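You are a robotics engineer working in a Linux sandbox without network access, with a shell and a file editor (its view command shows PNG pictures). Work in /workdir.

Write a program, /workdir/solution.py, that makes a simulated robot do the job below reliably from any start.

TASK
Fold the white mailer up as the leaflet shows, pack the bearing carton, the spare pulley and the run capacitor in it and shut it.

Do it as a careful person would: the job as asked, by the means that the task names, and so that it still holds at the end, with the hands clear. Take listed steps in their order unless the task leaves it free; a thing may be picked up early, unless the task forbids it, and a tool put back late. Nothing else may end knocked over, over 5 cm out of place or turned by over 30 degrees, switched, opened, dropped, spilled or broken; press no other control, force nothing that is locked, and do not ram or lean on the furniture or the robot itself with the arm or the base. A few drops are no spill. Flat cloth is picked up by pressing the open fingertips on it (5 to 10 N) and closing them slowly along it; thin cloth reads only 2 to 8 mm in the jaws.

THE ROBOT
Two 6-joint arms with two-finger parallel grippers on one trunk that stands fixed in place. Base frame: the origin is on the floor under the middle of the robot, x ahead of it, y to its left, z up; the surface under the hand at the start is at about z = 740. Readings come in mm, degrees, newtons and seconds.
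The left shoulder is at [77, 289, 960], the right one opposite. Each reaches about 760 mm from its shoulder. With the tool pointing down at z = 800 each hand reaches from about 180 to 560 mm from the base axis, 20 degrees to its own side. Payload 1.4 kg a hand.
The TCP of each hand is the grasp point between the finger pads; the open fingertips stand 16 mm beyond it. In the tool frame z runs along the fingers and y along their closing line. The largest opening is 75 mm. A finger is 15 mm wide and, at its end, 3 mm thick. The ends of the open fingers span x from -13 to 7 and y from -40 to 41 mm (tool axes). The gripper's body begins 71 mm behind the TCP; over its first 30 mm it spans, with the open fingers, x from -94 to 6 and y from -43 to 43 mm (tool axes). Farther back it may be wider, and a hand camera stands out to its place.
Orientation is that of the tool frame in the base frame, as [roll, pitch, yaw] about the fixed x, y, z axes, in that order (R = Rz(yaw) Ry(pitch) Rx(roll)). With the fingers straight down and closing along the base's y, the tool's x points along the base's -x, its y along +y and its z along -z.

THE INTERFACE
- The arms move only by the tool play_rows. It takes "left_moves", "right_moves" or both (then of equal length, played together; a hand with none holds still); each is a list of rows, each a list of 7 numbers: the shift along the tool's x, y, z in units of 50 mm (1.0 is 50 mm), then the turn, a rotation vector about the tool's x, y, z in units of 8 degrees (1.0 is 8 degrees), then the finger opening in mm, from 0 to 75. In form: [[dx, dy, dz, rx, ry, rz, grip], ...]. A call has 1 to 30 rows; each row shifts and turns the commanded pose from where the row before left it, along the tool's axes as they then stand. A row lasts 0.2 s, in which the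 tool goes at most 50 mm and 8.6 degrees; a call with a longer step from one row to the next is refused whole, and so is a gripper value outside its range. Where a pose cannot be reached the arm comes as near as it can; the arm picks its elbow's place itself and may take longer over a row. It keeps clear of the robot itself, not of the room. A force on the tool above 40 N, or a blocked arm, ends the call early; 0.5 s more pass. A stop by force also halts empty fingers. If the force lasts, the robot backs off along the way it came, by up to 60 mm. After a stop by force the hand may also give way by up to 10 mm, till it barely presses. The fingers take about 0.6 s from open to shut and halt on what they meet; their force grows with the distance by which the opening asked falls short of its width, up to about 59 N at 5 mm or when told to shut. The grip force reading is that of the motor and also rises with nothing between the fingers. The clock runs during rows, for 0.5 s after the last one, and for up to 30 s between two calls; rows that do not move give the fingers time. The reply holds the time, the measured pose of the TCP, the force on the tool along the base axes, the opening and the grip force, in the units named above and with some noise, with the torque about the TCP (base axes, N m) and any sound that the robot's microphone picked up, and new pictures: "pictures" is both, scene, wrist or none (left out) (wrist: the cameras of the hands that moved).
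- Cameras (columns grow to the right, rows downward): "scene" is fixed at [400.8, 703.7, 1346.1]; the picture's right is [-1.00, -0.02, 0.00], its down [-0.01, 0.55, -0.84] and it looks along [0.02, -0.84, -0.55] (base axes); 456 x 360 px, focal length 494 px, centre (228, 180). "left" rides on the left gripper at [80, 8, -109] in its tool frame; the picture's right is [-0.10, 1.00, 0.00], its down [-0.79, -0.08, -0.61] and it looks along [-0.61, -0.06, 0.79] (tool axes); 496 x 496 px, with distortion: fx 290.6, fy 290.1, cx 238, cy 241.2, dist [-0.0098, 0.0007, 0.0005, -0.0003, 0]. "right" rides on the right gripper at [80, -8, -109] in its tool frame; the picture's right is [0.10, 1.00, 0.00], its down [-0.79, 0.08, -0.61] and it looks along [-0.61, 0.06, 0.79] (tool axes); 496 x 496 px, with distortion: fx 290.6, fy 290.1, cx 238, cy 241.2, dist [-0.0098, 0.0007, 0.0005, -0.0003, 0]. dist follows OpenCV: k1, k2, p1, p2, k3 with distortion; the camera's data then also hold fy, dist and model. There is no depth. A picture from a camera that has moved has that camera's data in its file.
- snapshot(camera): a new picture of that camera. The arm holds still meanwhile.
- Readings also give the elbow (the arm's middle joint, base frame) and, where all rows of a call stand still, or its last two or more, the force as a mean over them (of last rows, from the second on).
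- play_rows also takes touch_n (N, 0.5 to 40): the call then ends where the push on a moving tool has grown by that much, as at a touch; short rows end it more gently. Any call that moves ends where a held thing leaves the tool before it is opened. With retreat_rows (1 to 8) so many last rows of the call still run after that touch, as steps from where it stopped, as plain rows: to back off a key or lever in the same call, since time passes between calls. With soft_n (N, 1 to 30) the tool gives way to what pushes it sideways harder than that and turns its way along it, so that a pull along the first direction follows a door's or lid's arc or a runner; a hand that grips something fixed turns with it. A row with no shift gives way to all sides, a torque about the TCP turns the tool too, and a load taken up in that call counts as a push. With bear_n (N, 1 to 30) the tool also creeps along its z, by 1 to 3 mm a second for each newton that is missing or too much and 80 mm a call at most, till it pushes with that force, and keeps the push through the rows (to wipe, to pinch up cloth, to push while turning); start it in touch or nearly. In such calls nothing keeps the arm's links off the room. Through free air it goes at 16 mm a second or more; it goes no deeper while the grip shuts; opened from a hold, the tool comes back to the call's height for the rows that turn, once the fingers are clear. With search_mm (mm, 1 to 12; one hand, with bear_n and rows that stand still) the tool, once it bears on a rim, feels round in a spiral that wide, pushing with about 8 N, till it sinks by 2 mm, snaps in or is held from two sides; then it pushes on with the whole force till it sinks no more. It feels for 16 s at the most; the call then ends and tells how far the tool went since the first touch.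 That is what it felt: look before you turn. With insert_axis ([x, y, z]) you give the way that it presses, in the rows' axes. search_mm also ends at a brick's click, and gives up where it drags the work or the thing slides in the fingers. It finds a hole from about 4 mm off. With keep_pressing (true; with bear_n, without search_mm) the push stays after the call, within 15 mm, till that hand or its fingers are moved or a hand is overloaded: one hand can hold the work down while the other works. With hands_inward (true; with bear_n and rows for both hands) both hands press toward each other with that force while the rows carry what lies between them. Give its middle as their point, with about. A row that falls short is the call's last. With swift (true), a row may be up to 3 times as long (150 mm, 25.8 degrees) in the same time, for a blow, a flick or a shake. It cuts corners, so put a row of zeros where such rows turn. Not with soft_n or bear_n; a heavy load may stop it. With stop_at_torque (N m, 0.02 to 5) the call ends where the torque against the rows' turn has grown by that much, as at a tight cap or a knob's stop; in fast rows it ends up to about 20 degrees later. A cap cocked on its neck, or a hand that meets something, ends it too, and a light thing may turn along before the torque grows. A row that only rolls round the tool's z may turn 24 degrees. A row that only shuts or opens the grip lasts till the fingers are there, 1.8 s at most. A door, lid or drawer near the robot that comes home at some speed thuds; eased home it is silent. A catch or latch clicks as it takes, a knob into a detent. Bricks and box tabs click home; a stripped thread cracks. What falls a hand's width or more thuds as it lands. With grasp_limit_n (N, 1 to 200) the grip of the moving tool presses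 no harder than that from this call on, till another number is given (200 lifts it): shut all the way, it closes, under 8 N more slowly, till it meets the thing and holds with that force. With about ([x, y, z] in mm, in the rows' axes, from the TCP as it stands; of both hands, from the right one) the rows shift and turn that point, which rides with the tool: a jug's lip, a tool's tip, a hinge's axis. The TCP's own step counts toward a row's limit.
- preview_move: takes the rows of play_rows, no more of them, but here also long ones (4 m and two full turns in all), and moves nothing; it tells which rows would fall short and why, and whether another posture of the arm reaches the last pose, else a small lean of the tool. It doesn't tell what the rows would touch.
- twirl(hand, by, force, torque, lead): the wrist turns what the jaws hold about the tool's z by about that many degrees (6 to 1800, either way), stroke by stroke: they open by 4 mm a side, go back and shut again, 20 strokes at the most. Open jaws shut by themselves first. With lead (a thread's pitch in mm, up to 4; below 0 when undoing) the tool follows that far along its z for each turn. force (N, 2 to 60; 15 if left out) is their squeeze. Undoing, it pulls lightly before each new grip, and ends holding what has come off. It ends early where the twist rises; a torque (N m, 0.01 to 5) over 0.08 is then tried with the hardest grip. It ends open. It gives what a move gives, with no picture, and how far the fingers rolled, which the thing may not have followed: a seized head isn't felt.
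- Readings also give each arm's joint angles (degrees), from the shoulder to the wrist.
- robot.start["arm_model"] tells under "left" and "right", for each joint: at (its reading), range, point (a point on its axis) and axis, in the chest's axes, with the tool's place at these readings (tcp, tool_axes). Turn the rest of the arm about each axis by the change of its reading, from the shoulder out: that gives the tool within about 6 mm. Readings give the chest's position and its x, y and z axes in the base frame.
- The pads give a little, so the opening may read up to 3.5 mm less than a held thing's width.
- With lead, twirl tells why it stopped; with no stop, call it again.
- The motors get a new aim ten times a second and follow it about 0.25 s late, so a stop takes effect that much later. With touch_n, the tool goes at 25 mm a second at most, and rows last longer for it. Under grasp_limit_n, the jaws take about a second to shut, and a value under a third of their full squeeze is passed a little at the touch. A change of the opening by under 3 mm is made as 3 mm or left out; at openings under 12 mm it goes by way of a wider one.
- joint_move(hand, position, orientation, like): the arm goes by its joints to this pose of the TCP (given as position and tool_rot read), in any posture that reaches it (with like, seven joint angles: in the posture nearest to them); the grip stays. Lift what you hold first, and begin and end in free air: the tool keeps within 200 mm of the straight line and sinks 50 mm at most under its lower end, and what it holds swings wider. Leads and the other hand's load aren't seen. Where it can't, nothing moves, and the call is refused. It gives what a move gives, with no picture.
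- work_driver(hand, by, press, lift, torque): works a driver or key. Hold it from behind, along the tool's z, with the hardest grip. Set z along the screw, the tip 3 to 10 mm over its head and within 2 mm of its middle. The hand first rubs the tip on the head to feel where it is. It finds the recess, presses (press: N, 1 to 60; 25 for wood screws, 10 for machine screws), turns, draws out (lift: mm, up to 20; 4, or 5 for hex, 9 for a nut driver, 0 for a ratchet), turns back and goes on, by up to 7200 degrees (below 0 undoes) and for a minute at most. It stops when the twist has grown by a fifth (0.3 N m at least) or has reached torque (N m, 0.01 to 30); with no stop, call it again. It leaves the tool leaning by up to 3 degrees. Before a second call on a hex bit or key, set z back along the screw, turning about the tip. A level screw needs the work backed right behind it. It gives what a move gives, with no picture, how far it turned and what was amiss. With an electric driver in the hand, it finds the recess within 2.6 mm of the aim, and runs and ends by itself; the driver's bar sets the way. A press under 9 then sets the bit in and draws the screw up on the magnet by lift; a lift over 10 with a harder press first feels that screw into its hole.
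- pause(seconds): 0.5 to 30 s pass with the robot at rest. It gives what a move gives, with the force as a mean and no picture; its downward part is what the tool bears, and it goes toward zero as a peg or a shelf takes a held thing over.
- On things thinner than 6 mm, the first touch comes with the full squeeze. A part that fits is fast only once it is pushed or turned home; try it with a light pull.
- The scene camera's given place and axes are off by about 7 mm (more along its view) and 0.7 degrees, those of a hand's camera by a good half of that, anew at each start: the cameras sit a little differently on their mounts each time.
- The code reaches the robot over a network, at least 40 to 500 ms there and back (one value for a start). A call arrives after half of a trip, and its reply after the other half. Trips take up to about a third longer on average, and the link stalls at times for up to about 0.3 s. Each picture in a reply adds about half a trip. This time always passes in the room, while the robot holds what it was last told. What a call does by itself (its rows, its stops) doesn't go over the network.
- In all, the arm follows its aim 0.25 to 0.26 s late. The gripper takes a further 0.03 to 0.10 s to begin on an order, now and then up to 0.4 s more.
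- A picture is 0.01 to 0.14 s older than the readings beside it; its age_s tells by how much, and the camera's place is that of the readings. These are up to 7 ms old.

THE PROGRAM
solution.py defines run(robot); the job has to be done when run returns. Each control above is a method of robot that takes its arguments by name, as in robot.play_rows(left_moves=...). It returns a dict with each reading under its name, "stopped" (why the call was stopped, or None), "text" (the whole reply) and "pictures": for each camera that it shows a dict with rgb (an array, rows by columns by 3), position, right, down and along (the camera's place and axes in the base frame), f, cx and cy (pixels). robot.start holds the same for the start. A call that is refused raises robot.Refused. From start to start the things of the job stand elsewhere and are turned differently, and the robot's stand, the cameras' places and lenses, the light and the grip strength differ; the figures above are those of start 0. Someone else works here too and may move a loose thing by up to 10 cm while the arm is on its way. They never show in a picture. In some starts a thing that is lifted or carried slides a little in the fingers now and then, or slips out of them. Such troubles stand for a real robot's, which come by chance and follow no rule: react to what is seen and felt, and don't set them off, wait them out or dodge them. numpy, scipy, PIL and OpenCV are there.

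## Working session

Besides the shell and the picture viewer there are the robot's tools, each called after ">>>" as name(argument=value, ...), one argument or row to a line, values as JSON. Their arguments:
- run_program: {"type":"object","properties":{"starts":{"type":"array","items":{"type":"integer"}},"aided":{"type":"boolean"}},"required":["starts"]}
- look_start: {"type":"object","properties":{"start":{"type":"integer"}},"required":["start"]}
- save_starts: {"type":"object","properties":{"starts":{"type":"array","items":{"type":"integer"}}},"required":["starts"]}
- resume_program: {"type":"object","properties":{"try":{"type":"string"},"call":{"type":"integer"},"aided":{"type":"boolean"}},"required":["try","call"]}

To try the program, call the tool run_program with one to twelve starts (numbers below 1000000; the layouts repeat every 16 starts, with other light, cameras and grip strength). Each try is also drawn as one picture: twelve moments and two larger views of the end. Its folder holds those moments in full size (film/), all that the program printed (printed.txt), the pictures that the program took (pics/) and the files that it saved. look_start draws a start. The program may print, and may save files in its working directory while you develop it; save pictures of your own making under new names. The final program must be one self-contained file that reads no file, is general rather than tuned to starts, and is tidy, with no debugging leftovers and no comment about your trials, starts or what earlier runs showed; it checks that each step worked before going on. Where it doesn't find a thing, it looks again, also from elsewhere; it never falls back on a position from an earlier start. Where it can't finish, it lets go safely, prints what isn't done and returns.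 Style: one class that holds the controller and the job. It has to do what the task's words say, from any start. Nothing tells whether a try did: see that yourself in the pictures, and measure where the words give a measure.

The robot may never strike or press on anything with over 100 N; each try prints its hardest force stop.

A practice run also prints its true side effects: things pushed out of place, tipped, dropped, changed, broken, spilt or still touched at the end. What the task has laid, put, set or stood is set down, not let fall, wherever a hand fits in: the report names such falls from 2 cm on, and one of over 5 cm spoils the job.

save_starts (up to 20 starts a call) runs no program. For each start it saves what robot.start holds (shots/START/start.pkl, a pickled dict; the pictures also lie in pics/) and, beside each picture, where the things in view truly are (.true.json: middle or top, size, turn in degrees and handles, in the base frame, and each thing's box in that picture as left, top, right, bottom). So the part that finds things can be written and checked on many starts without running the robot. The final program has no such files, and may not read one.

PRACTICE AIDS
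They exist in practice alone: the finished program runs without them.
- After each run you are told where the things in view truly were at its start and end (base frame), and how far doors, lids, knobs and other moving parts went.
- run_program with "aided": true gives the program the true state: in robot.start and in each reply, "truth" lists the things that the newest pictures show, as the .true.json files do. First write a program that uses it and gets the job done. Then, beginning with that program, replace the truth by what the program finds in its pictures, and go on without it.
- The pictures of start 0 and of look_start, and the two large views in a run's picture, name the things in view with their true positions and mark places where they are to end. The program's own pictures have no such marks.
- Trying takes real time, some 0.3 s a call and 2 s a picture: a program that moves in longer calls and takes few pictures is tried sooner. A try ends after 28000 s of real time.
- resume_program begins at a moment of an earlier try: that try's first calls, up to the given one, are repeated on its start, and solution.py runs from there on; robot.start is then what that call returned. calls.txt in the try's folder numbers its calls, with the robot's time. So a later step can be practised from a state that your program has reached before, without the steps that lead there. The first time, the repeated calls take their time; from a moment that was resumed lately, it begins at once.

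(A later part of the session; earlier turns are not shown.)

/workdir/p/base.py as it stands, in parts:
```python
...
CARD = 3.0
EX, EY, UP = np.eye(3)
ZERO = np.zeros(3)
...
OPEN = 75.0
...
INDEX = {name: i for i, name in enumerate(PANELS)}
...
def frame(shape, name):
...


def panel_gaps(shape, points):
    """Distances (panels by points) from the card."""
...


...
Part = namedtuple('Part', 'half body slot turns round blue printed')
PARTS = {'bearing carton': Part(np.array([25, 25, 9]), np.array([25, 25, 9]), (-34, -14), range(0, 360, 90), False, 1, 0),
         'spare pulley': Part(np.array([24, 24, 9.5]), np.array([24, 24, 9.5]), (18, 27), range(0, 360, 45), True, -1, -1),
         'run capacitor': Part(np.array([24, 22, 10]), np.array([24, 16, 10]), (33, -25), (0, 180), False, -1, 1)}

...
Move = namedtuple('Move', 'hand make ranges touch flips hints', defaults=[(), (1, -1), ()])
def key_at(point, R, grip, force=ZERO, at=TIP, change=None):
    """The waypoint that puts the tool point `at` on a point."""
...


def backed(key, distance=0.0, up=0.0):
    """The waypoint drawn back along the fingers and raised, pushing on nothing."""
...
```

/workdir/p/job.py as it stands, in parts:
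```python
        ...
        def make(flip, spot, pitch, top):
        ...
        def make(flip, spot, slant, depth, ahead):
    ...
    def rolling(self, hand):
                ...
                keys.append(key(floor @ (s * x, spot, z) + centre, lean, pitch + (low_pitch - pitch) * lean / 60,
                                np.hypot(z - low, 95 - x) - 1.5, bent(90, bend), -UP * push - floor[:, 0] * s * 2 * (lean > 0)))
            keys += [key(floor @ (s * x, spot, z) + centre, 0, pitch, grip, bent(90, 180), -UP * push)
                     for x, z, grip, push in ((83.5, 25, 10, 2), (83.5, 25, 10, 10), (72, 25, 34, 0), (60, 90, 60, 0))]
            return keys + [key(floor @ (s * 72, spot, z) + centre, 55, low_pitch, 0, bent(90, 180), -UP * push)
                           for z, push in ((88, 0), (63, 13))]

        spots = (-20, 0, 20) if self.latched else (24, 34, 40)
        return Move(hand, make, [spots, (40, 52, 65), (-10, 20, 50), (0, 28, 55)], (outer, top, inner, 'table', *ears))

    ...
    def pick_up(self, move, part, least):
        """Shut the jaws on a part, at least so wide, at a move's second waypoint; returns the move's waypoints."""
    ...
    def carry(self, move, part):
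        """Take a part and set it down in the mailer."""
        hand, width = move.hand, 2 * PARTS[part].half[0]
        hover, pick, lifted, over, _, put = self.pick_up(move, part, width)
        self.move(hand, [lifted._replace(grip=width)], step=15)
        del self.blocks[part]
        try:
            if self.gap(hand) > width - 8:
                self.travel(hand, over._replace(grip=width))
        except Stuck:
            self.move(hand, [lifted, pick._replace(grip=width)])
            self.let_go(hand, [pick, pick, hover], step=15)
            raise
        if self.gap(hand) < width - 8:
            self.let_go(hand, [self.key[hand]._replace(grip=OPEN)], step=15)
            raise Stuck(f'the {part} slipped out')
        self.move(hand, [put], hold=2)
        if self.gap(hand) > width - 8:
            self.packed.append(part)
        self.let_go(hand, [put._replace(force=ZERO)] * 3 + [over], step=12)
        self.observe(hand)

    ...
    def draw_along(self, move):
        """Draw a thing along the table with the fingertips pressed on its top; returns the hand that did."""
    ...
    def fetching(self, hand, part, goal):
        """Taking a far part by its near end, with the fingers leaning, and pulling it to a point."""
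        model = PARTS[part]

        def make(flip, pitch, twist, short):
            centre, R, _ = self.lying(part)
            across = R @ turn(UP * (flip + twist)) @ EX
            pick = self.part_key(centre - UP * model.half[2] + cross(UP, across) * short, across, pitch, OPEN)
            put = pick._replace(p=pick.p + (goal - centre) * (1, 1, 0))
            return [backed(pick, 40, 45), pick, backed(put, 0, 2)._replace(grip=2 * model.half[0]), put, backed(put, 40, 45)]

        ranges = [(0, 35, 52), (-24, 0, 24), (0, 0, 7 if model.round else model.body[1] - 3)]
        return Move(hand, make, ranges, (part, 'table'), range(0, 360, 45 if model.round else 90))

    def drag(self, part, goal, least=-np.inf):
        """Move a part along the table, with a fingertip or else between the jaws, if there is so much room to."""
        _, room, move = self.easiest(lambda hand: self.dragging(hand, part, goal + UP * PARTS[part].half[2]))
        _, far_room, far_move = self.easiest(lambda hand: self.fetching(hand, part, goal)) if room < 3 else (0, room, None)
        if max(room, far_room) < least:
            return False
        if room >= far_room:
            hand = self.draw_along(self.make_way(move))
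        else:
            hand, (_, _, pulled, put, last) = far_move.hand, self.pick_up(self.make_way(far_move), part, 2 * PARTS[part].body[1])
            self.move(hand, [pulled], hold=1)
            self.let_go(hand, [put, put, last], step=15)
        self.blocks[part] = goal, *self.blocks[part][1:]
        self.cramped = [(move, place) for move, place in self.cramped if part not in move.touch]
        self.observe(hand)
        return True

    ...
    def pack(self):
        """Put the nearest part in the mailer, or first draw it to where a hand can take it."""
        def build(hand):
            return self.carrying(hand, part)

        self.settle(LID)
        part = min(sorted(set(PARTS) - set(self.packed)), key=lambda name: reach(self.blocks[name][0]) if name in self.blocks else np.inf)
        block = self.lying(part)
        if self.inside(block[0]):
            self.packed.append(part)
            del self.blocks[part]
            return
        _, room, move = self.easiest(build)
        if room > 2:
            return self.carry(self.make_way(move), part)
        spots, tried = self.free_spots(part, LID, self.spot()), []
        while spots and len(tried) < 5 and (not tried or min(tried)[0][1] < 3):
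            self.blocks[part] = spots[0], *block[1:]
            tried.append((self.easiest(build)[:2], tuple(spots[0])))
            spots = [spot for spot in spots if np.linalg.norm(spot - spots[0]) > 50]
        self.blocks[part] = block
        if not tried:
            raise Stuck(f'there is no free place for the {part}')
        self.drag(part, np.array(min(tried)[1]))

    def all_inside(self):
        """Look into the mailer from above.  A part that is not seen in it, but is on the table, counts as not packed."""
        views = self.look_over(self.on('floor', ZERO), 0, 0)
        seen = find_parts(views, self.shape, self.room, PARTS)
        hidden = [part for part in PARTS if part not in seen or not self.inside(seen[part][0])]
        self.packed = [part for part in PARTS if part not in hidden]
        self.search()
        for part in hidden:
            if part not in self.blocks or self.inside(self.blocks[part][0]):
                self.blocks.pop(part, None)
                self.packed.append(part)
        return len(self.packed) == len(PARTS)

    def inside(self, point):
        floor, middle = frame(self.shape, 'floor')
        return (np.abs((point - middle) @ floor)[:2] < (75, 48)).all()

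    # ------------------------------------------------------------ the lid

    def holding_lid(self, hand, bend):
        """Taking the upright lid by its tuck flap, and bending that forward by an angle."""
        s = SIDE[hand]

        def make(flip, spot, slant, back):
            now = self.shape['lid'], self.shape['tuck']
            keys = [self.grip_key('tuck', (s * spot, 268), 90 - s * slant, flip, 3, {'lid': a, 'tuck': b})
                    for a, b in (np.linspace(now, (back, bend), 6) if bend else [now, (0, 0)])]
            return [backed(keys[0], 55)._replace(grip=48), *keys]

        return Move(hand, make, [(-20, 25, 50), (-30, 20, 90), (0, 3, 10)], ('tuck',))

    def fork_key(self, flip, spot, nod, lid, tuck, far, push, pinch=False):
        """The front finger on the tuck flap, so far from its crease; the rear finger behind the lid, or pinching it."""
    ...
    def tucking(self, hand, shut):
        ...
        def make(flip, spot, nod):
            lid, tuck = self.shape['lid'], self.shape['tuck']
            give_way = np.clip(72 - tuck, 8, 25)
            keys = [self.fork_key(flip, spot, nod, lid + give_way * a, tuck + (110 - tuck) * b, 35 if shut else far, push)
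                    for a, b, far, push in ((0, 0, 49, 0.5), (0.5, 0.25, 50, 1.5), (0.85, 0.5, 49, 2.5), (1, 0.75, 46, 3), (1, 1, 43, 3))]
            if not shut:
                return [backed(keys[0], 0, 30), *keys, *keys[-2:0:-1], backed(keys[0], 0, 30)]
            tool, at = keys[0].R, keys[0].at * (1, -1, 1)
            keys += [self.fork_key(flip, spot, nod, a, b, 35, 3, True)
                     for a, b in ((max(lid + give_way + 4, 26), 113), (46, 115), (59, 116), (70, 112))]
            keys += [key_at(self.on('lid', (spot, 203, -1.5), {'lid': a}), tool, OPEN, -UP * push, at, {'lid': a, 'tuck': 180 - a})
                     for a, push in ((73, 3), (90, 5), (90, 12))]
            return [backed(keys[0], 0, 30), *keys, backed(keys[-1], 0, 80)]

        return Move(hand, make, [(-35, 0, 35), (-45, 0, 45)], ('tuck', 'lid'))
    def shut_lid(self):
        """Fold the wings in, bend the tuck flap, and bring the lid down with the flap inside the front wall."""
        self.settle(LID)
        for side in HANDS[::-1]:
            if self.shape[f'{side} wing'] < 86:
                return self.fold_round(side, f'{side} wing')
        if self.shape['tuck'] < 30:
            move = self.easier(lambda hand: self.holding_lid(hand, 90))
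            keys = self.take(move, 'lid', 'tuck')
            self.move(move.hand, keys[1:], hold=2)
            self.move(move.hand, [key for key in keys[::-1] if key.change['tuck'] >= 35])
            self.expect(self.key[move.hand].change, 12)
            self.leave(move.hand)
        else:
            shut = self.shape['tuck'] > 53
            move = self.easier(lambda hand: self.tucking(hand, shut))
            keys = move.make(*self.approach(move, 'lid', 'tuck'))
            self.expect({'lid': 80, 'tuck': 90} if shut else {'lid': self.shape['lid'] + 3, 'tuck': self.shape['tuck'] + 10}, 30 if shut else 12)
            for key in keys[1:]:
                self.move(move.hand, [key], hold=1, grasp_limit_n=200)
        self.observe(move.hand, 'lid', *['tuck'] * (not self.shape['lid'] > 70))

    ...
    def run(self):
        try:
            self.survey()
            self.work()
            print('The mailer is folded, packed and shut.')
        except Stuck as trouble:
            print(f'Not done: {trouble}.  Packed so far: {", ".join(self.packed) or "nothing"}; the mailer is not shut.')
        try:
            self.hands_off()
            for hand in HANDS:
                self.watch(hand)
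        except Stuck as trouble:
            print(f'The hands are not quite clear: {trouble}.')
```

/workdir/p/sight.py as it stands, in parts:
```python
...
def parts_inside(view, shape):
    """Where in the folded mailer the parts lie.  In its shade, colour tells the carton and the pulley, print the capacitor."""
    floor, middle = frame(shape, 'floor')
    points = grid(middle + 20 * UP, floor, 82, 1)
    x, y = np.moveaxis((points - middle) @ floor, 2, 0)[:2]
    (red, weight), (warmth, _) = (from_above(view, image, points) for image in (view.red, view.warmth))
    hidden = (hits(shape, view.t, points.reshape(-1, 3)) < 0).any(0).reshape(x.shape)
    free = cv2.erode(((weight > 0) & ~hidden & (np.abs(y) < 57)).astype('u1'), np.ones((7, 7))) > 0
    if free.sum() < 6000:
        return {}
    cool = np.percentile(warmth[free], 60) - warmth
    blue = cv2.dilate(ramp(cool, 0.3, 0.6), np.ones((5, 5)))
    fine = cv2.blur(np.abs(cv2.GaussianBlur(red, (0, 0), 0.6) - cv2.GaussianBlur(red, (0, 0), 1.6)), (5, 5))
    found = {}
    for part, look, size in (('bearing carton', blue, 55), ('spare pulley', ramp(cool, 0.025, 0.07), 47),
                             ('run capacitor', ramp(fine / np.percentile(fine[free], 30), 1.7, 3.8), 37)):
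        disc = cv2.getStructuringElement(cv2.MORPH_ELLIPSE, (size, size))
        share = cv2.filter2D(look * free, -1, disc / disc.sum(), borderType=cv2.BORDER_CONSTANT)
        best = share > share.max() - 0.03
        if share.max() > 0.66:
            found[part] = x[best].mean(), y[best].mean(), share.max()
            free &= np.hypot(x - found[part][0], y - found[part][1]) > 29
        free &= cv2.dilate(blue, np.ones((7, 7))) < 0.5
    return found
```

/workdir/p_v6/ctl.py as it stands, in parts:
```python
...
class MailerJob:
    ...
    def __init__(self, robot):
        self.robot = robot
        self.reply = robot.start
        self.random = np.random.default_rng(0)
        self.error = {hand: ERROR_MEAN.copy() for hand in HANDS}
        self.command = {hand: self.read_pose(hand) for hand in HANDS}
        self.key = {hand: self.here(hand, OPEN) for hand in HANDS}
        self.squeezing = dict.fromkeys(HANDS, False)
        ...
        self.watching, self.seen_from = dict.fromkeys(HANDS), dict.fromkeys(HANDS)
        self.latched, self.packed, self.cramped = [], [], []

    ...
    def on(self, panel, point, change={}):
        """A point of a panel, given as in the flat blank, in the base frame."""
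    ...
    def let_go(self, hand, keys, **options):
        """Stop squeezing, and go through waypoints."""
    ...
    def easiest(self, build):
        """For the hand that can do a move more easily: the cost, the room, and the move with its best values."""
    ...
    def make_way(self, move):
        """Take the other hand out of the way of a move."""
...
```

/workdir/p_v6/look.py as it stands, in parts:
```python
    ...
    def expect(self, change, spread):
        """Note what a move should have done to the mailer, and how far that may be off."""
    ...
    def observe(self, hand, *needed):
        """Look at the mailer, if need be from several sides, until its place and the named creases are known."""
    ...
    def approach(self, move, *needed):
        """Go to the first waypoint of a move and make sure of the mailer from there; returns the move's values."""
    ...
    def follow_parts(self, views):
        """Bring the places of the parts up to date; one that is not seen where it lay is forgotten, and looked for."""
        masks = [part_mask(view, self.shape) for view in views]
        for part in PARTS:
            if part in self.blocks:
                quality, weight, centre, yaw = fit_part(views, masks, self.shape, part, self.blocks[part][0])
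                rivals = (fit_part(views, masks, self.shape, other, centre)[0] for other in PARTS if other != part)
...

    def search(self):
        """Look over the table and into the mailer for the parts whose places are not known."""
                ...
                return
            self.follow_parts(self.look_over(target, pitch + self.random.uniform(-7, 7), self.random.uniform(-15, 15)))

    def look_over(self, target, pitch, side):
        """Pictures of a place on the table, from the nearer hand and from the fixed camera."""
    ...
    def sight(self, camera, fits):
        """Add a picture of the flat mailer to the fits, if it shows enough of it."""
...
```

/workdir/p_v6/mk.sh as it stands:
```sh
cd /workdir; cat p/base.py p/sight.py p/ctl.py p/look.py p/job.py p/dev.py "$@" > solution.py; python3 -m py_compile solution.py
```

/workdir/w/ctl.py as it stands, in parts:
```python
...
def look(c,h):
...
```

```bash
cd /workdir && python3 - <<'E'
def sub(f,*pairs):
    s=open(f).read()
    for a,b in pairs:
        assert s.count(a)==1,(f,a,s.count(a))
        s=s.replace(a,b)
    open(f,'w').write(s)
sub('p/sight.py',("x[best].mean(), y[best].mean(), share.max()","x[best].mean(), y[best].mean()"))
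sub('p/base.py',("(-34, -14)","(-34, -9)"),("(18, 27)","(18, 31)"),("(33, -25)","(33, -23)"))
sub('p/ctl.py',("self.latched, self.packed, self.cramped = [], [], []","self.latched, self.packed, self.cramped = [], set(), []"))
sub('p/look.py',
("""        for part in PARTS:
            if part in self.blocks:
                quality""","""        for part in PARTS:
            if part in self.blocks and part not in self.packed:
                quality"""),
("""            self.follow_parts(self.look_over(target, pitch + self.random.uniform(-7, 7), self.random.uniform(-15, 15)))
""","""            if pitch == 0 and len(self.latched) > 1:
                self.packed |= set(self.look_inside()) - set(self.blocks)
            else:
                self.follow_parts(self.look_over(target, pitch + self.random.uniform(-7, 7), self.random.uniform(-15, 15)))

    def look_inside(self):
        return parts_inside(self.look_over(self.on('floor', ZERO), 0, self.random.uniform(-8, 8))[0], self.shape)
"""))
s=open('p/job.py').read()
old_inside=s[s.index("    def all_inside(self):"):s.index("    # ------------------------------------------------------------ the lid")]
sub('p/job.py',
("            self.packed.append(part)\n        self.let_go(hand, [put._replace","            self.packed.add(part)\n        self.let_go(hand, [put._replace"),
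("""        \"\"\"Taking a far part by its near end, with the fingers leaning, and pulling it to a point.\"\"\"
        model = PARTS[part]
""","""        \"\"\"Taking a part by one end, with the fingers leaning, and sliding it to a point: a far one, or one in the mailer.\"\"\"
        model, packed = PARTS[part], part in self.packed
"""),
("* short, across, pitch, OPEN)","* short, across, pitch, opening)"),
("            return [backed(pick, 40, 45), pick, backed(put, 0, 2)._replace(grip=2 * model.half[0]), put, backed(put, 40, 45)]",
 "            return [backed(pick, 20, 65), pick, backed(put, 0, 2)._replace(grip=2 * model.half[0]), put, backed(put, 20, 65)]"),
("""        ranges = [(0, 35, 52), (-24, 0, 24), (0, 0, 7 if model.round else model.body[1] - 3)]
        return Move(hand, make, ranges, (part, 'table'), range(0, 360, 45 if model.round else 90))
""","""        if packed:
            opening, ranges = 2 * model.half[0] + 12, [(-5, 15, 35), (-5, 0, 5), (-14, -5, 5)]
            return Move(hand, make, ranges, (part, 'floor', 'table'), (0, 180))
        opening, ranges = OPEN, [(0, 35, 52), (-24, 0, 24), (0, 0, 7 if model.round else model.body[1] - 3)]
        return Move(hand, make, ranges, (part, 'table'), range(0, 360, 45 if model.round else 90))

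    def fetch(self, move, part):
        _, _, pulled, put, last = self.pick_up(move, part, 2 * PARTS[part].body[1])
        self.move(move.hand, [pulled], hold=1)
        self.let_go(move.hand, [put, put, last], step=15)
        return move.hand
"""),
("model, packed = PARTS[part], part in self.packed\n","model = PARTS[part]\n"),
("        if packed:\n","        if part in self.packed:\n"),
("""        if room >= far_room:
            hand = self.draw_along(self.make_way(move))
        else:
            hand, (_, _, pulled, put, last) = far_move.hand, self.pick_up(self.make_way(far_move), part, 2 * PARTS[part].body[1])
            self.move(hand, [pulled], hold=1)
            self.let_go(hand, [put, put, last], step=15)
""","""        hand = self.draw_along(self.make_way(move)) if room >= far_room else self.fetch(self.make_way(far_move), part)
"""),
("""        if self.inside(block[0]):
            self.packed.append(part)
""","""        if (np.abs(self.from_floor(block[0])[:2]) < (75, 48)).all():
            self.packed.add(part)
"""),
("sorted(set(PARTS) - set(self.packed))","sorted(set(PARTS) - self.packed)"),
(old_inside,'''    def all_inside(self):
        """Look into the mailer, and shift a part that is in the way of the lid's flaps.

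        A part that is not seen in it, but is on the table, counts as not packed.
        """
        for _ in range(3):
            seen = self.look_inside()
            if not any(self.shift_inside(part, x, y) for part, (x, y) in seen.items()
                       if abs(x) > 52 or y - PARTS[part].body[1] < -49):
                break
        self.packed = set(seen)
        self.search()
        self.packed = set(PARTS) - set(self.blocks)
        return len(self.packed) == len(PARTS)

    def shift_inside(self, part, x, y):
        """Shift a packed part away from the walls; returns whether there was room to."""
        model = PARTS[part]
        height = CARD / 2 + model.half[2]
        goal = self.on('floor', (np.clip(x, -42, 42), max(y, model.body[1] - 41), height))
        self.blocks[part] = self.on('floor', (x, y, height)), frame(self.shape, 'floor')[0], model.half
        try:
            _, room, move = self.easiest(lambda hand: self.fetching(hand, part, goal))
            if room > 1:
                self.expect({}, 0)
                self.observe(self.fetch(self.make_way(move), part))
        finally:
            del self.blocks[part]
        return room > 1

'''),
("', '.join(self.packed)" if False else '", ".join(self.packed)','", ".join(sorted(self.packed))'),
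# lid
("""            lid, tuck = self.shape['lid'], self.shape['tuck']
            give_way""","""            lid, tuck = self.shape['lid'], self.shape['tuck']
            upright = self.fork_key(flip, spot, nod, lid, tuck, 35, 0)
            press = [key_at(self.on('lid', (spot, 203, -1.5), {'lid': a}), upright.R, OPEN, -UP * push, upright.at * (1, -1, 1),
                            {'lid': a, 'tuck': 180 - a}) for a, push in ((73, 3), (90, 5), (90, 12))]
            if lid > 70:
                return [backed(press[0], 0, 30), *press, backed(press[-1], 0, 80)]
            give_way"""),
("""            tool, at = keys[0].R, keys[0].at * (1, -1, 1)
""",""),
("""            keys += [key_at(self.on('lid', (spot, 203, -1.5), {'lid': a}), tool, OPEN, -UP * push, at, {'lid': a, 'tuck': 180 - a})
                     for a, push in ((73, 3), (90, 5), (90, 12))]
            return [backed(keys[0], 0, 30), *keys, backed(keys[-1], 0, 80)]
""","""            return [backed(keys[0], 0, 30), *keys, *press, backed(press[-1], 0, 80)]
"""),
("keys = move.make(*self.approach(move, 'lid', 'tuck'))\n            self.expect({'lid': 80","keys = move.make(*self.approach(move, 'lid', *['tuck'] * (self.shape['lid'] <= 70)))\n            self.expect({'lid': 80"),
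("*['tuck'] * (not self.shape['lid'] > 70))","*['tuck'] * (self.shape['lid'] <= 70))"),
# roll
("[spots, (40, 52, 65), (-10, 20, 50), (0, 28, 55)]","[spots, (49, 53, 65), (-10, 20, 55), (0, 28, 55)]"),
)
s=open('p/job.py').read()
s=s.replace("""        if (np.abs(self.from_floor(block[0])[:2]) < (75, 48)).all():
""","""        if panel_gaps(self.shape, block[0][None])[INDEX['floor'], 0] < 14:
""")
open('p/job.py','w').write(s)
E
sed -n '/    def rolling/,/    def seat_tabs/p' p/job.py | sed -n 28,75p
```

```text
                           for z, push in ((88, 0), (63, 13))]

        spots = (-20, 0, 20) if self.latched else (24, 34, 40)
        return Move(hand, make, [spots, (49, 53, 65), (-10, 20, 55), (0, 28, 55)], (outer, top, inner, 'table', *ears))

    def roll_side(self, hand):
        """While the other hand holds the mailer, get a finger under a side flap, and push it up and over the ears.

        The first time, the back wall leans back meanwhile, so that the flap does not jam under the edge of its ear,
        and the finger pushes near the back, in line with the holding hand, so that the mailer does not swing round.
        """
        s, holder, move = SIDE[hand], OTHER[hand], self.rolling(hand)
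        self.observe(hand)
        keys, upright = move.make(*self.choose(move)), self.shape['back']
        self.travel(hand, keys[0])
        self.expect({f'{hand} outer': 45, f'{hand} top': 25, f'{hand} inner': 25}, 30)
        self.steady(holder, 3, tilt=s * 8, back=upright - 6 * (not self.latched))
        self.move(hand, keys[1:3], again=1)
        self.steady(holder, tilt=0.0)
        self.move(hand, keys[3:6], step=5, grasp_limit_n=200)
        outward = frame(self.shape, 'floor')[0][:, 0] * s
        for _ in range(3):
            for i, key in enumerate(keys[6:12]):
                self.move(hand, [key], hold=1, grasp_limit_n=200)
                if i == 1 and self.shape['back'] != upright:
                    self.steady(holder, back=upright)
            self.seat_tabs(hand, *keys[12:])
            if self.clicks:
                self.latched.append(hand)
                self.clicks = 0
                self.shape.update(keys[-1].change, front=88, back=89)
                self.doubt.update(dict.fromkeys(keys[-1].change, 2))
                return
            self.move(hand, [keys[-2]._replace(p=keys[-2].p + outward * 50),
                             keys[6]._replace(p=keys[6].p + outward * 55, force=ZERO)], step=15)
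        raise Stuck(f'the tabs of the {hand} wall do not catch')

    def seat_tabs(self, hand, shut, pressed, wide, above, over, on_top):
```

```bash
cd /workdir; ls; wc -l p/*.py
```

```text
__pycache__
p
p_v1
p_v2
p_v3
p_v4
p_v5
p_v6
pics
runs
shots
solution.py
start0
w
   342 p/base.py
   275 p/ctl.py
   125 p/dev.py
   779 p/job.py
   202 p/look.py
   114 p/off.py
   492 p/sight.py
    24 p/x1.py
     4 p/x2.py
     8 p/x3.py
    28 p/x4.py
     3 p/xall.py
  2396 total
```

```bash
cd /workdir; cat p/base.py
```

```text
"""Fold the white mailer, pack the three parts in it and shut it.

Lengths are in mm, angles in degrees, forces in N.  The mailer's own frame has its origin in the
middle of the floor panel, X to the right, Y towards the lid and Z up.
"""
import re
from collections import namedtuple
from copy import copy
from functools import lru_cache, partial
from types import SimpleNamespace

import cv2
import numpy as np
from scipy.ndimage import map_coordinates
from scipy.optimize import least_squares
from scipy.spatial.distance import cdist
from scipy.spatial.transform import Rotation

HANDS = ('left', 'right')
OTHER = {'left': 'right', 'right': 'left'}
SIDE = {'left': -1, 'right': 1}
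TABLE = 740.0
CARD = 3.0
EX, EY, UP = np.eye(3)
ZERO = np.zeros(3)


# ---------------------------------------------------------------- rotations

def cos(a):
    return np.cos(np.radians(a))


def sin(a):
    return np.sin(np.radians(a))


def asin(value):
    return np.degrees(np.arcsin(np.clip(value, -1, 1)))


def unit(v):
    return np.asarray(v, float) / np.linalg.norm(v)


def cross(a, b):
    return np.array([a[1] * b[2] - a[2] * b[1], a[2] * b[0] - a[0] * b[2], a[0] * b[1] - a[1] * b[0]])


def turn(vector):
    """Matrix of a rotation vector."""
    return cv2.Rodrigues(np.radians(np.asarray(vector, float)))[0]


def turn_of(R):
    """Rotation vector of a matrix."""
    return Rotation.from_matrix(R).as_rotvec(degrees=True)


def axes(along, across):
    """Tool axes with the fingers pointing one way and closing as near as may be along another."""
    z = unit(along)
    y = unit(across - z * (across @ z))
    return np.array([cross(y, z), y, z]).T


def wrap(a):
    return (a + 180) % 360 - 180


# ---------------------------------------------------------------- arms

SHOULDER = {'left': np.array([60, 300, 960.0]), 'right': np.array([60, -300, 960.0])}
PLANK = np.array([60, 0, 875]), np.eye(3), np.array([120, 410, 22])
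JOINT_LOW = np.array([-148, -88, -75, -88, -88, -118.0])
JOINT_HIGH = np.array([148, 118, 85, 88, 88, 118.0])
STIFFNESS = np.array([65, 75, 60, 13, 11, 8.0])  # N m / rad
FLANGE = np.array([[0, 0, 1.0], [0, 1, 0], [-1, 0, 0]])
WRIST_TO_TCP = np.array([44, 0, 166.3])
TIP = np.array([-3, 0, 16.0])
CAMERA = np.array([80, 0, -109.0])
OPEN = 75.0

# How an arm differs from its readings: camera shift (3) and turn (3), joint offsets (6),
# shift (3) and tilt (2) of the arm's foot, sag of two wrist joints (2).
ERROR_MEAN = np.r_[np.zeros(17), 0.8, 1.7]
ERROR_SPREAD = np.array([2, 2, 2.5, .5, .5, .5, 1.5, 1, 1, 4, 2, 2, 15, 15, 10, .7, .7, .3, .4])
# The postures in which these errors show: lean ahead, lean to the left, roll.
SURVEY = ((20, 0, -90), (10, 25, -55), (35, -25, -35), (0, 0, 0), (10, -25, 45), (35, 20, 60), (20, 0, 90))

Chain = namedtuple('Chain', 'p R shoulder elbow forearm wrist pitch_axis wrist_axis')


def chain(hand, q):
    """Forward kinematics."""
    yaw = turn(UP * q[0])
    side = yaw[:, 1]
    shoulder = SHOULDER[hand] + 20 * yaw[:, 0]
    elbow = shoulder + yaw @ turn(EY * q[1]) @ (0, 0, 264)
    forearm = elbow + yaw @ turn(EY * (q[1] + q[2])) @ (245, 0, 60)
    R = yaw @ turn(EY * (q[1] + q[2] + q[3]))
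    wrist = forearm + 74 * R[:, 0]
    tool = R @ turn(UP * q[4]) @ turn(EX * q[5]) @ FLANGE
    return Chain(wrist + tool @ WRIST_TO_TCP, tool, shoulder, elbow, forearm, wrist, side, R[:, 2])


def joints(hand, p, R):
    """Inverse kinematics: the joint angles, and the mm by which the arm could stretch farther."""
    w = p - R @ WRIST_TO_TCP - SHOULDER[hand]
    yaw = np.degrees(np.arctan2(w[1], w[0]))
    M = turn(-UP * yaw) @ R @ FLANGE.T
    pitch = np.arctan2(-M[2, 0], M[0, 0])
    if pitch < -np.pi / 2:
        pitch += 2 * np.pi
    r = np.hypot(w[0], w[1]) - 20 - 74 * np.cos(pitch)
    z = w[2] + 74 * np.sin(pitch)
    upper, lower, span = 264.0, 252.24, np.hypot(r, z)
    bend = np.arccos(min(1, max(-1, (span ** 2 - upper ** 2 - lower ** 2) / (2 * upper * lower))))
    q1 = np.degrees(np.arctan2(r, z) - np.arctan2(lower * np.sin(bend), upper + lower * np.cos(bend)))
    q2 = np.degrees(bend) - 76.24
    q4 = np.degrees(np.arcsin(min(1, max(-1, M[1, 0]))))
    q5 = np.degrees(np.arctan2(-M[1, 2], M[1, 1]))
    return np.array([yaw, q1, q2, np.degrees(pitch) - q1 - q2, q4, q5]), 512 - span


def give(hand, q, force, at):
    """Joint angles by which the aim must lead for the tool point `at` to push with a force."""
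    c = chain(hand, q)
    point = c.p + c.R @ at
    hinges = ((UP, SHOULDER[hand]), (c.pitch_axis, c.shoulder), (c.pitch_axis, c.elbow), (c.pitch_axis, c.forearm),
              (c.wrist_axis, c.wrist), (c.R[:, 2], c.wrist))
    return np.degrees([cross(axis, point - on) @ force / 1000 for axis, on in hinges] / STIFFNESS)


def joint_errors(hand, q, error):
    """Offsets of the joints, with the sag of the wrist under the hand's weight."""
    c = chain(hand, q)
    centre = c.wrist + c.R @ (5, 0, 75)
    pitch = cross(0.7 * (centre - c.forearm) + 0.6 * (c.wrist - c.forearm), -UP) @ c.pitch_axis
    side = cross(0.7 * (centre - c.wrist), -UP) @ c.wrist_axis
    return error[6:12] + 9.81e-3 * np.array([0, 0, 0, error[17] * pitch, error[18] * side, 0])


def true_pose(hand, q, error):
    """Where the tool truly is at these joint readings."""
    c = chain(hand, q + joint_errors(hand, q, error))
    foot, tilt = SHOULDER[hand] - 40 * UP, turn((error[15], error[16], 0))
    return tilt @ (c.p - foot) + foot + error[12:15], tilt @ c.R


def reading_for(hand, p, R, error):
    """The joint readings at which the tool truly is at a pose, and the stretch that is left."""
    foot, tilt = SHOULDER[hand] - 40 * UP, turn((error[15], error[16], 0))
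    q, stretch = joints(hand, tilt.T @ (p - foot - error[12:15]) + foot, tilt.T @ R)
    return q - joint_errors(hand, q - error[6:12], error), stretch


def camera_pose(hand, q, error, mount):
    """Where a hand's camera truly is; `mount` is its given place and axes in the tool frame."""
    p, R = true_pose(hand, q, error)
    return p + R @ (mount[0] + error[:3]), R @ mount[1] @ turn(error[3:6])


def reach(point):
    """The distance from the nearer shoulder."""
    return min(np.linalg.norm(point - shoulder) for shoulder in SHOULDER.values())


def finger_balls():
    """One finger as balls (x, y, z, radius) in the tool frame, its pad at y = 0."""
    balls = []
    for height, count in ((2, 2), (9, 3), (18, 3), (29, 4), (42, 4), (57, 4)):
        r = 1.5 + 0.177 * height
        balls += [(x, r, 16 - height, r) for x in np.linspace(7 - r, r - 13 - height, count)]
    return np.array(balls)


FINGER = finger_balls()
NOTHING = np.zeros((0, 4))
FINGERS = 2 * len(FINGER)
HAND = np.array([(x, y, -87, 19) for x in (-76, -44, -12) for y in (-25, 0, 25)]
                + [(-44, 0, -118, 33), (-44, 0, -145, 33), (*CAMERA, 19), (50, 0, -114, 12), (20, 0, -118, 14)])


def arm_balls(hand, p, R, grip):
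    """The whole arm as balls (x, y, z, radius): fingers, hand, wrist, forearm."""
    c = chain(hand, joints(hand, p, R)[0])
    finger = FINGER + (0, grip / 2, 0, 0)
    tool = np.vstack([finger, finger * (1, -1, 1, 1), HAND])
    tool[:, :3] = tool[:, :3] @ R.T + p
    links = [(*c.wrist, 36), (*c.wrist + 62 * c.wrist_axis, 34), (*(c.wrist + c.forearm) / 2, 36), (*c.forearm, 38)]
    links += [(*(c.forearm + (c.elbow - c.forearm) * t), 36) for t in (0.2, 0.4, 0.6, 0.8, 1)]
    return np.vstack([tool, links])


def body_balls(hand, q):
    """The upper arm, and its half of the plank that it stands on, as balls."""
    c = chain(hand, q)
    upper = [(*(c.shoulder + (c.elbow - c.shoulder) * t), 45) for t in np.arange(-0.2, 1.1, 0.15)]
    return np.array(upper + [(x, -SIDE[hand] * y, 875, 30) for x in range(-40, 161, 40) for y in range(20, 400, 37)])


# ---------------------------------------------------------------- the mailer

Panel = namedtuple('Panel', 'parent hinge out outline')


def blank():
    """The panels as they lie in the flat blank: parent, a point of the crease, the way out, outline."""
    def rectangle(x0, x1, y0, y1):
        return [(x0, y0), (x1, y0), (x1, y1), (x0, y1)]

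    corner = [(77.6, 237), (77.6, 273), (74.8, 283.5), (67, 291.3), (56.5, 294.2)]
    panels = {
        'floor': (None, (0, 0), (0, 0), rectangle(-93.3, 93.3, -59, 59)),
        'front': ('floor', (0, -59), (0, -1), rectangle(-90, 90, -121.6, -59)),
        'back': ('floor', (0, 59), (0, 1), rectangle(-90, 90, 59, 121.9)),
        'lid': ('back', (0, 121.9), (0, 1), rectangle(-82, 82, 121.9, 237)),
        'tuck': ('lid', (0, 237), (0, 1), corner + [(-x, y) for x, y in corner[::-1]]),
    }
    ear = [(90, 62), (144.5, 66), (144.5, 104.5), (119.7, 118), (90, 120.2)]
    wing = [(82, 124.5), (96, 128.2), (106.5, 135), (117.5, 146), (126.2, 157.7), (136.1, 173.5), (136.1, 211.8), (82, 231)]
    for side, s in SIDE.items():
        for name, parent, x, outline in (
                ('front ear', 'front', 90, [(x, -y) for x, y in ear]),
                ('back ear', 'back', 90, ear),
                ('outer', 'floor', 93.3, rectangle(93.3, 156.3, -60.3, 60.3)),
                ('top', f'{side} outer', 156.3, rectangle(156.3, 163.1, -56.4, 56.4)),
                ('inner', f'{side} top', 163.1, [(163.1, -56.2), (224, -53.2), (224, 53.2), (163.1, 56.2)]),
                ('wing', 'lid', 82, wing)):
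            panels[f'{side} {name}'] = (parent, (s * x, 0), (s, 0), [(s * x, y) for x, y in outline])
    result = {}
    for name, (parent, hinge, out, outline) in panels.items():
        outline = np.array(outline, float)
        if cv2.contourArea(outline.astype('f4'), True) < 0:
            outline = outline[::-1]
        result[name] = Panel(parent, np.r_[hinge, 0.0], np.r_[out, 0.0], outline)
    return result


def borders(outline, count=10):
    """A convex outline as lines (nx, ny, offset) with the outside positive."""
    step = np.roll(outline, -1, 0) - outline
    normal = step[:, ::-1] * (1, -1) / np.linalg.norm(step, axis=1)[:, None]
    return np.resize(np.c_[normal, -np.sum(normal * outline, 1)], (count, 3))


PANELS = blank()
INDEX = {name: i for i, name in enumerate(PANELS)}
BORDERS = np.array([borders(panel.outline) for panel in PANELS.values()])
# A shape is the mailer's place on the table, its tilt (right side up), whether it has tipped onto its back (0 or 1)
# and the angle of each crease.
SIDE_PARTS = ('outer', 'top', 'inner', 'front ear', 'back ear')
PLACE, CREASES = ('x', 'y', 'yaw'), tuple(PANELS)[1:]
FLAT = dict.fromkeys([*PLACE, 'tilt', 'tipped', *CREASES], 0.0)


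@lru_cache(512)
def _frames(values):
    shape = dict(zip(FLAT, values))
    yaw, tilt, tip = turn(UP * shape['yaw']), turn(-EY * shape['tilt']), turn(-EX * shape['back'] * shape['tipped'])
    side, back = -EX * 93.3 * np.sign(shape['tilt']), PANELS['back'].hinge
    Rs = [yaw @ tilt @ tip]
    ts = [yaw @ (side - tilt @ side + back - tip @ back) + (shape['x'], shape['y'], TABLE + CARD / 2)]
    for name, panel in list(PANELS.items())[1:]:
        R, t = Rs[INDEX[panel.parent]], ts[INDEX[panel.parent]]
        fold = turn(cross(panel.out, UP) * shape[name])
        Rs.append(R @ fold)
        ts.append(t + R @ (panel.hinge - fold @ panel.hinge))
    return np.array(Rs), np.array(ts)


def frames(shape):
    """For all panels, the turns and shifts that take blank coordinates to the base frame."""
    return _frames(tuple(shape[name] for name in FLAT))


def frame(shape, name):
    Rs, ts = frames(shape)
    return Rs[INDEX[name]], ts[INDEX[name]]


def panel_gaps(shape, points):
    """Distances (panels by points) from the card."""
    Rs, ts = frames(shape)
    local = (points[None] - ts[:, None]) @ Rs
    outside = (local[..., :2] @ BORDERS[..., :2].transpose(0, 2, 1) + BORDERS[:, None, :, 2]).max(2)
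    return np.hypot(np.maximum(outside, 0), local[..., 2]) - CARD / 2


def block_gaps(points, centre, R, half):
    """Signed distances from a block."""
    d = np.abs((points - centre) @ R) - half
    return np.linalg.norm(np.maximum(d, 0), axis=1) + np.minimum(d.max(1), 0)


# The parts: half their size with and without what stands out, their place in the mailer, the turns at which
# the jaws may take them, whether they are round, and how much blue and white print tell for or against them.
Part = namedtuple('Part', 'half body slot turns round blue printed')
PARTS = {'bearing carton': Part(np.array([25, 25, 9]), np.array([25, 25, 9]), (-34, -9), range(0, 360, 90), False, 1, 0),
         'spare pulley': Part(np.array([24, 24, 9.5]), np.array([24, 24, 9.5]), (18, 31), range(0, 360, 45), True, -1, -1),
         'run capacitor': Part(np.array([24, 22, 10]), np.array([24, 16, 10]), (33, -23), (0, 180), False, -1, 1)}

# A stage of the work: the mailer's place that suits the arms best (its mirror image is as good), by how much that may
# be missed, how x follows yaw and yaw follows y, the spot that the fingers need, and how far out the wrist goes.
Stage = namedtuple('Stage', 'place slack skew spot wrist')
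FRONT = Stage((360, -150, -135), (25, 120, 100), (0, 0), (0, -125), 0)
EARS = Stage((366, -170, -138), (17, 90, 11), (0, 0.22), (170, 85), 200)
WALLS = Stage((392, -150, -97), (25, 50, 8), (-2.5, 0), (255, 0), 385)
LID = Stage((398, -130, -97), (25, 35, 9), (0, 0), (90, 0), 280)

# A waypoint: true pose of the TCP, opening, the force to push with, the tool point that pushes,
# how the mailer's shape then differs from the present one, and what else the fingers may touch there.
Key = namedtuple('Key', 'p R grip force at change touch', defaults=[()])

# A move with free values: `make(flip, *values)` gives its waypoints, each range is (lowest, liked best, highest),
# `touch` names what the fingers may touch, and `hints` are values that were found good before.
Move = namedtuple('Move', 'hand make ranges touch flips hints', defaults=[(), (1, -1), ()])


def key_at(point, R, grip, force=ZERO, at=TIP, change=None):
    """The waypoint that puts the tool point `at` on a point."""
    return Key(point - R @ at, R, grip, force, np.asarray(at, float), change or {})


def backed(key, distance=0.0, up=0.0):
    """The waypoint drawn back along the fingers and raised, pushing on nothing."""
    return key._replace(p=key.p - key.R[:, 2] * distance + UP * up, force=ZERO)


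def between(keys, step, angle=5, force=3, grip=8):
    """Waypoints in small steps from the first key on through the others."""
    path = []
    for a, b in zip(keys, keys[1:]):
        w = turn_of(a.R.T @ b.R)
        count = int(np.ceil(max(1, np.linalg.norm(b.p - a.p) / step, np.linalg.norm(w) / angle,
                                np.linalg.norm(b.force - a.force) / force, abs(b.grip - a.grip) / grip)))
        for t in np.arange(1, count + 1) / count:
            path.append(b._replace(p=a.p + (b.p - a.p) * t, R=a.R @ turn(w * t), grip=a.grip + (b.grip - a.grip) * t,
                                   force=a.force + (b.force - a.force) * t))
    return path
```

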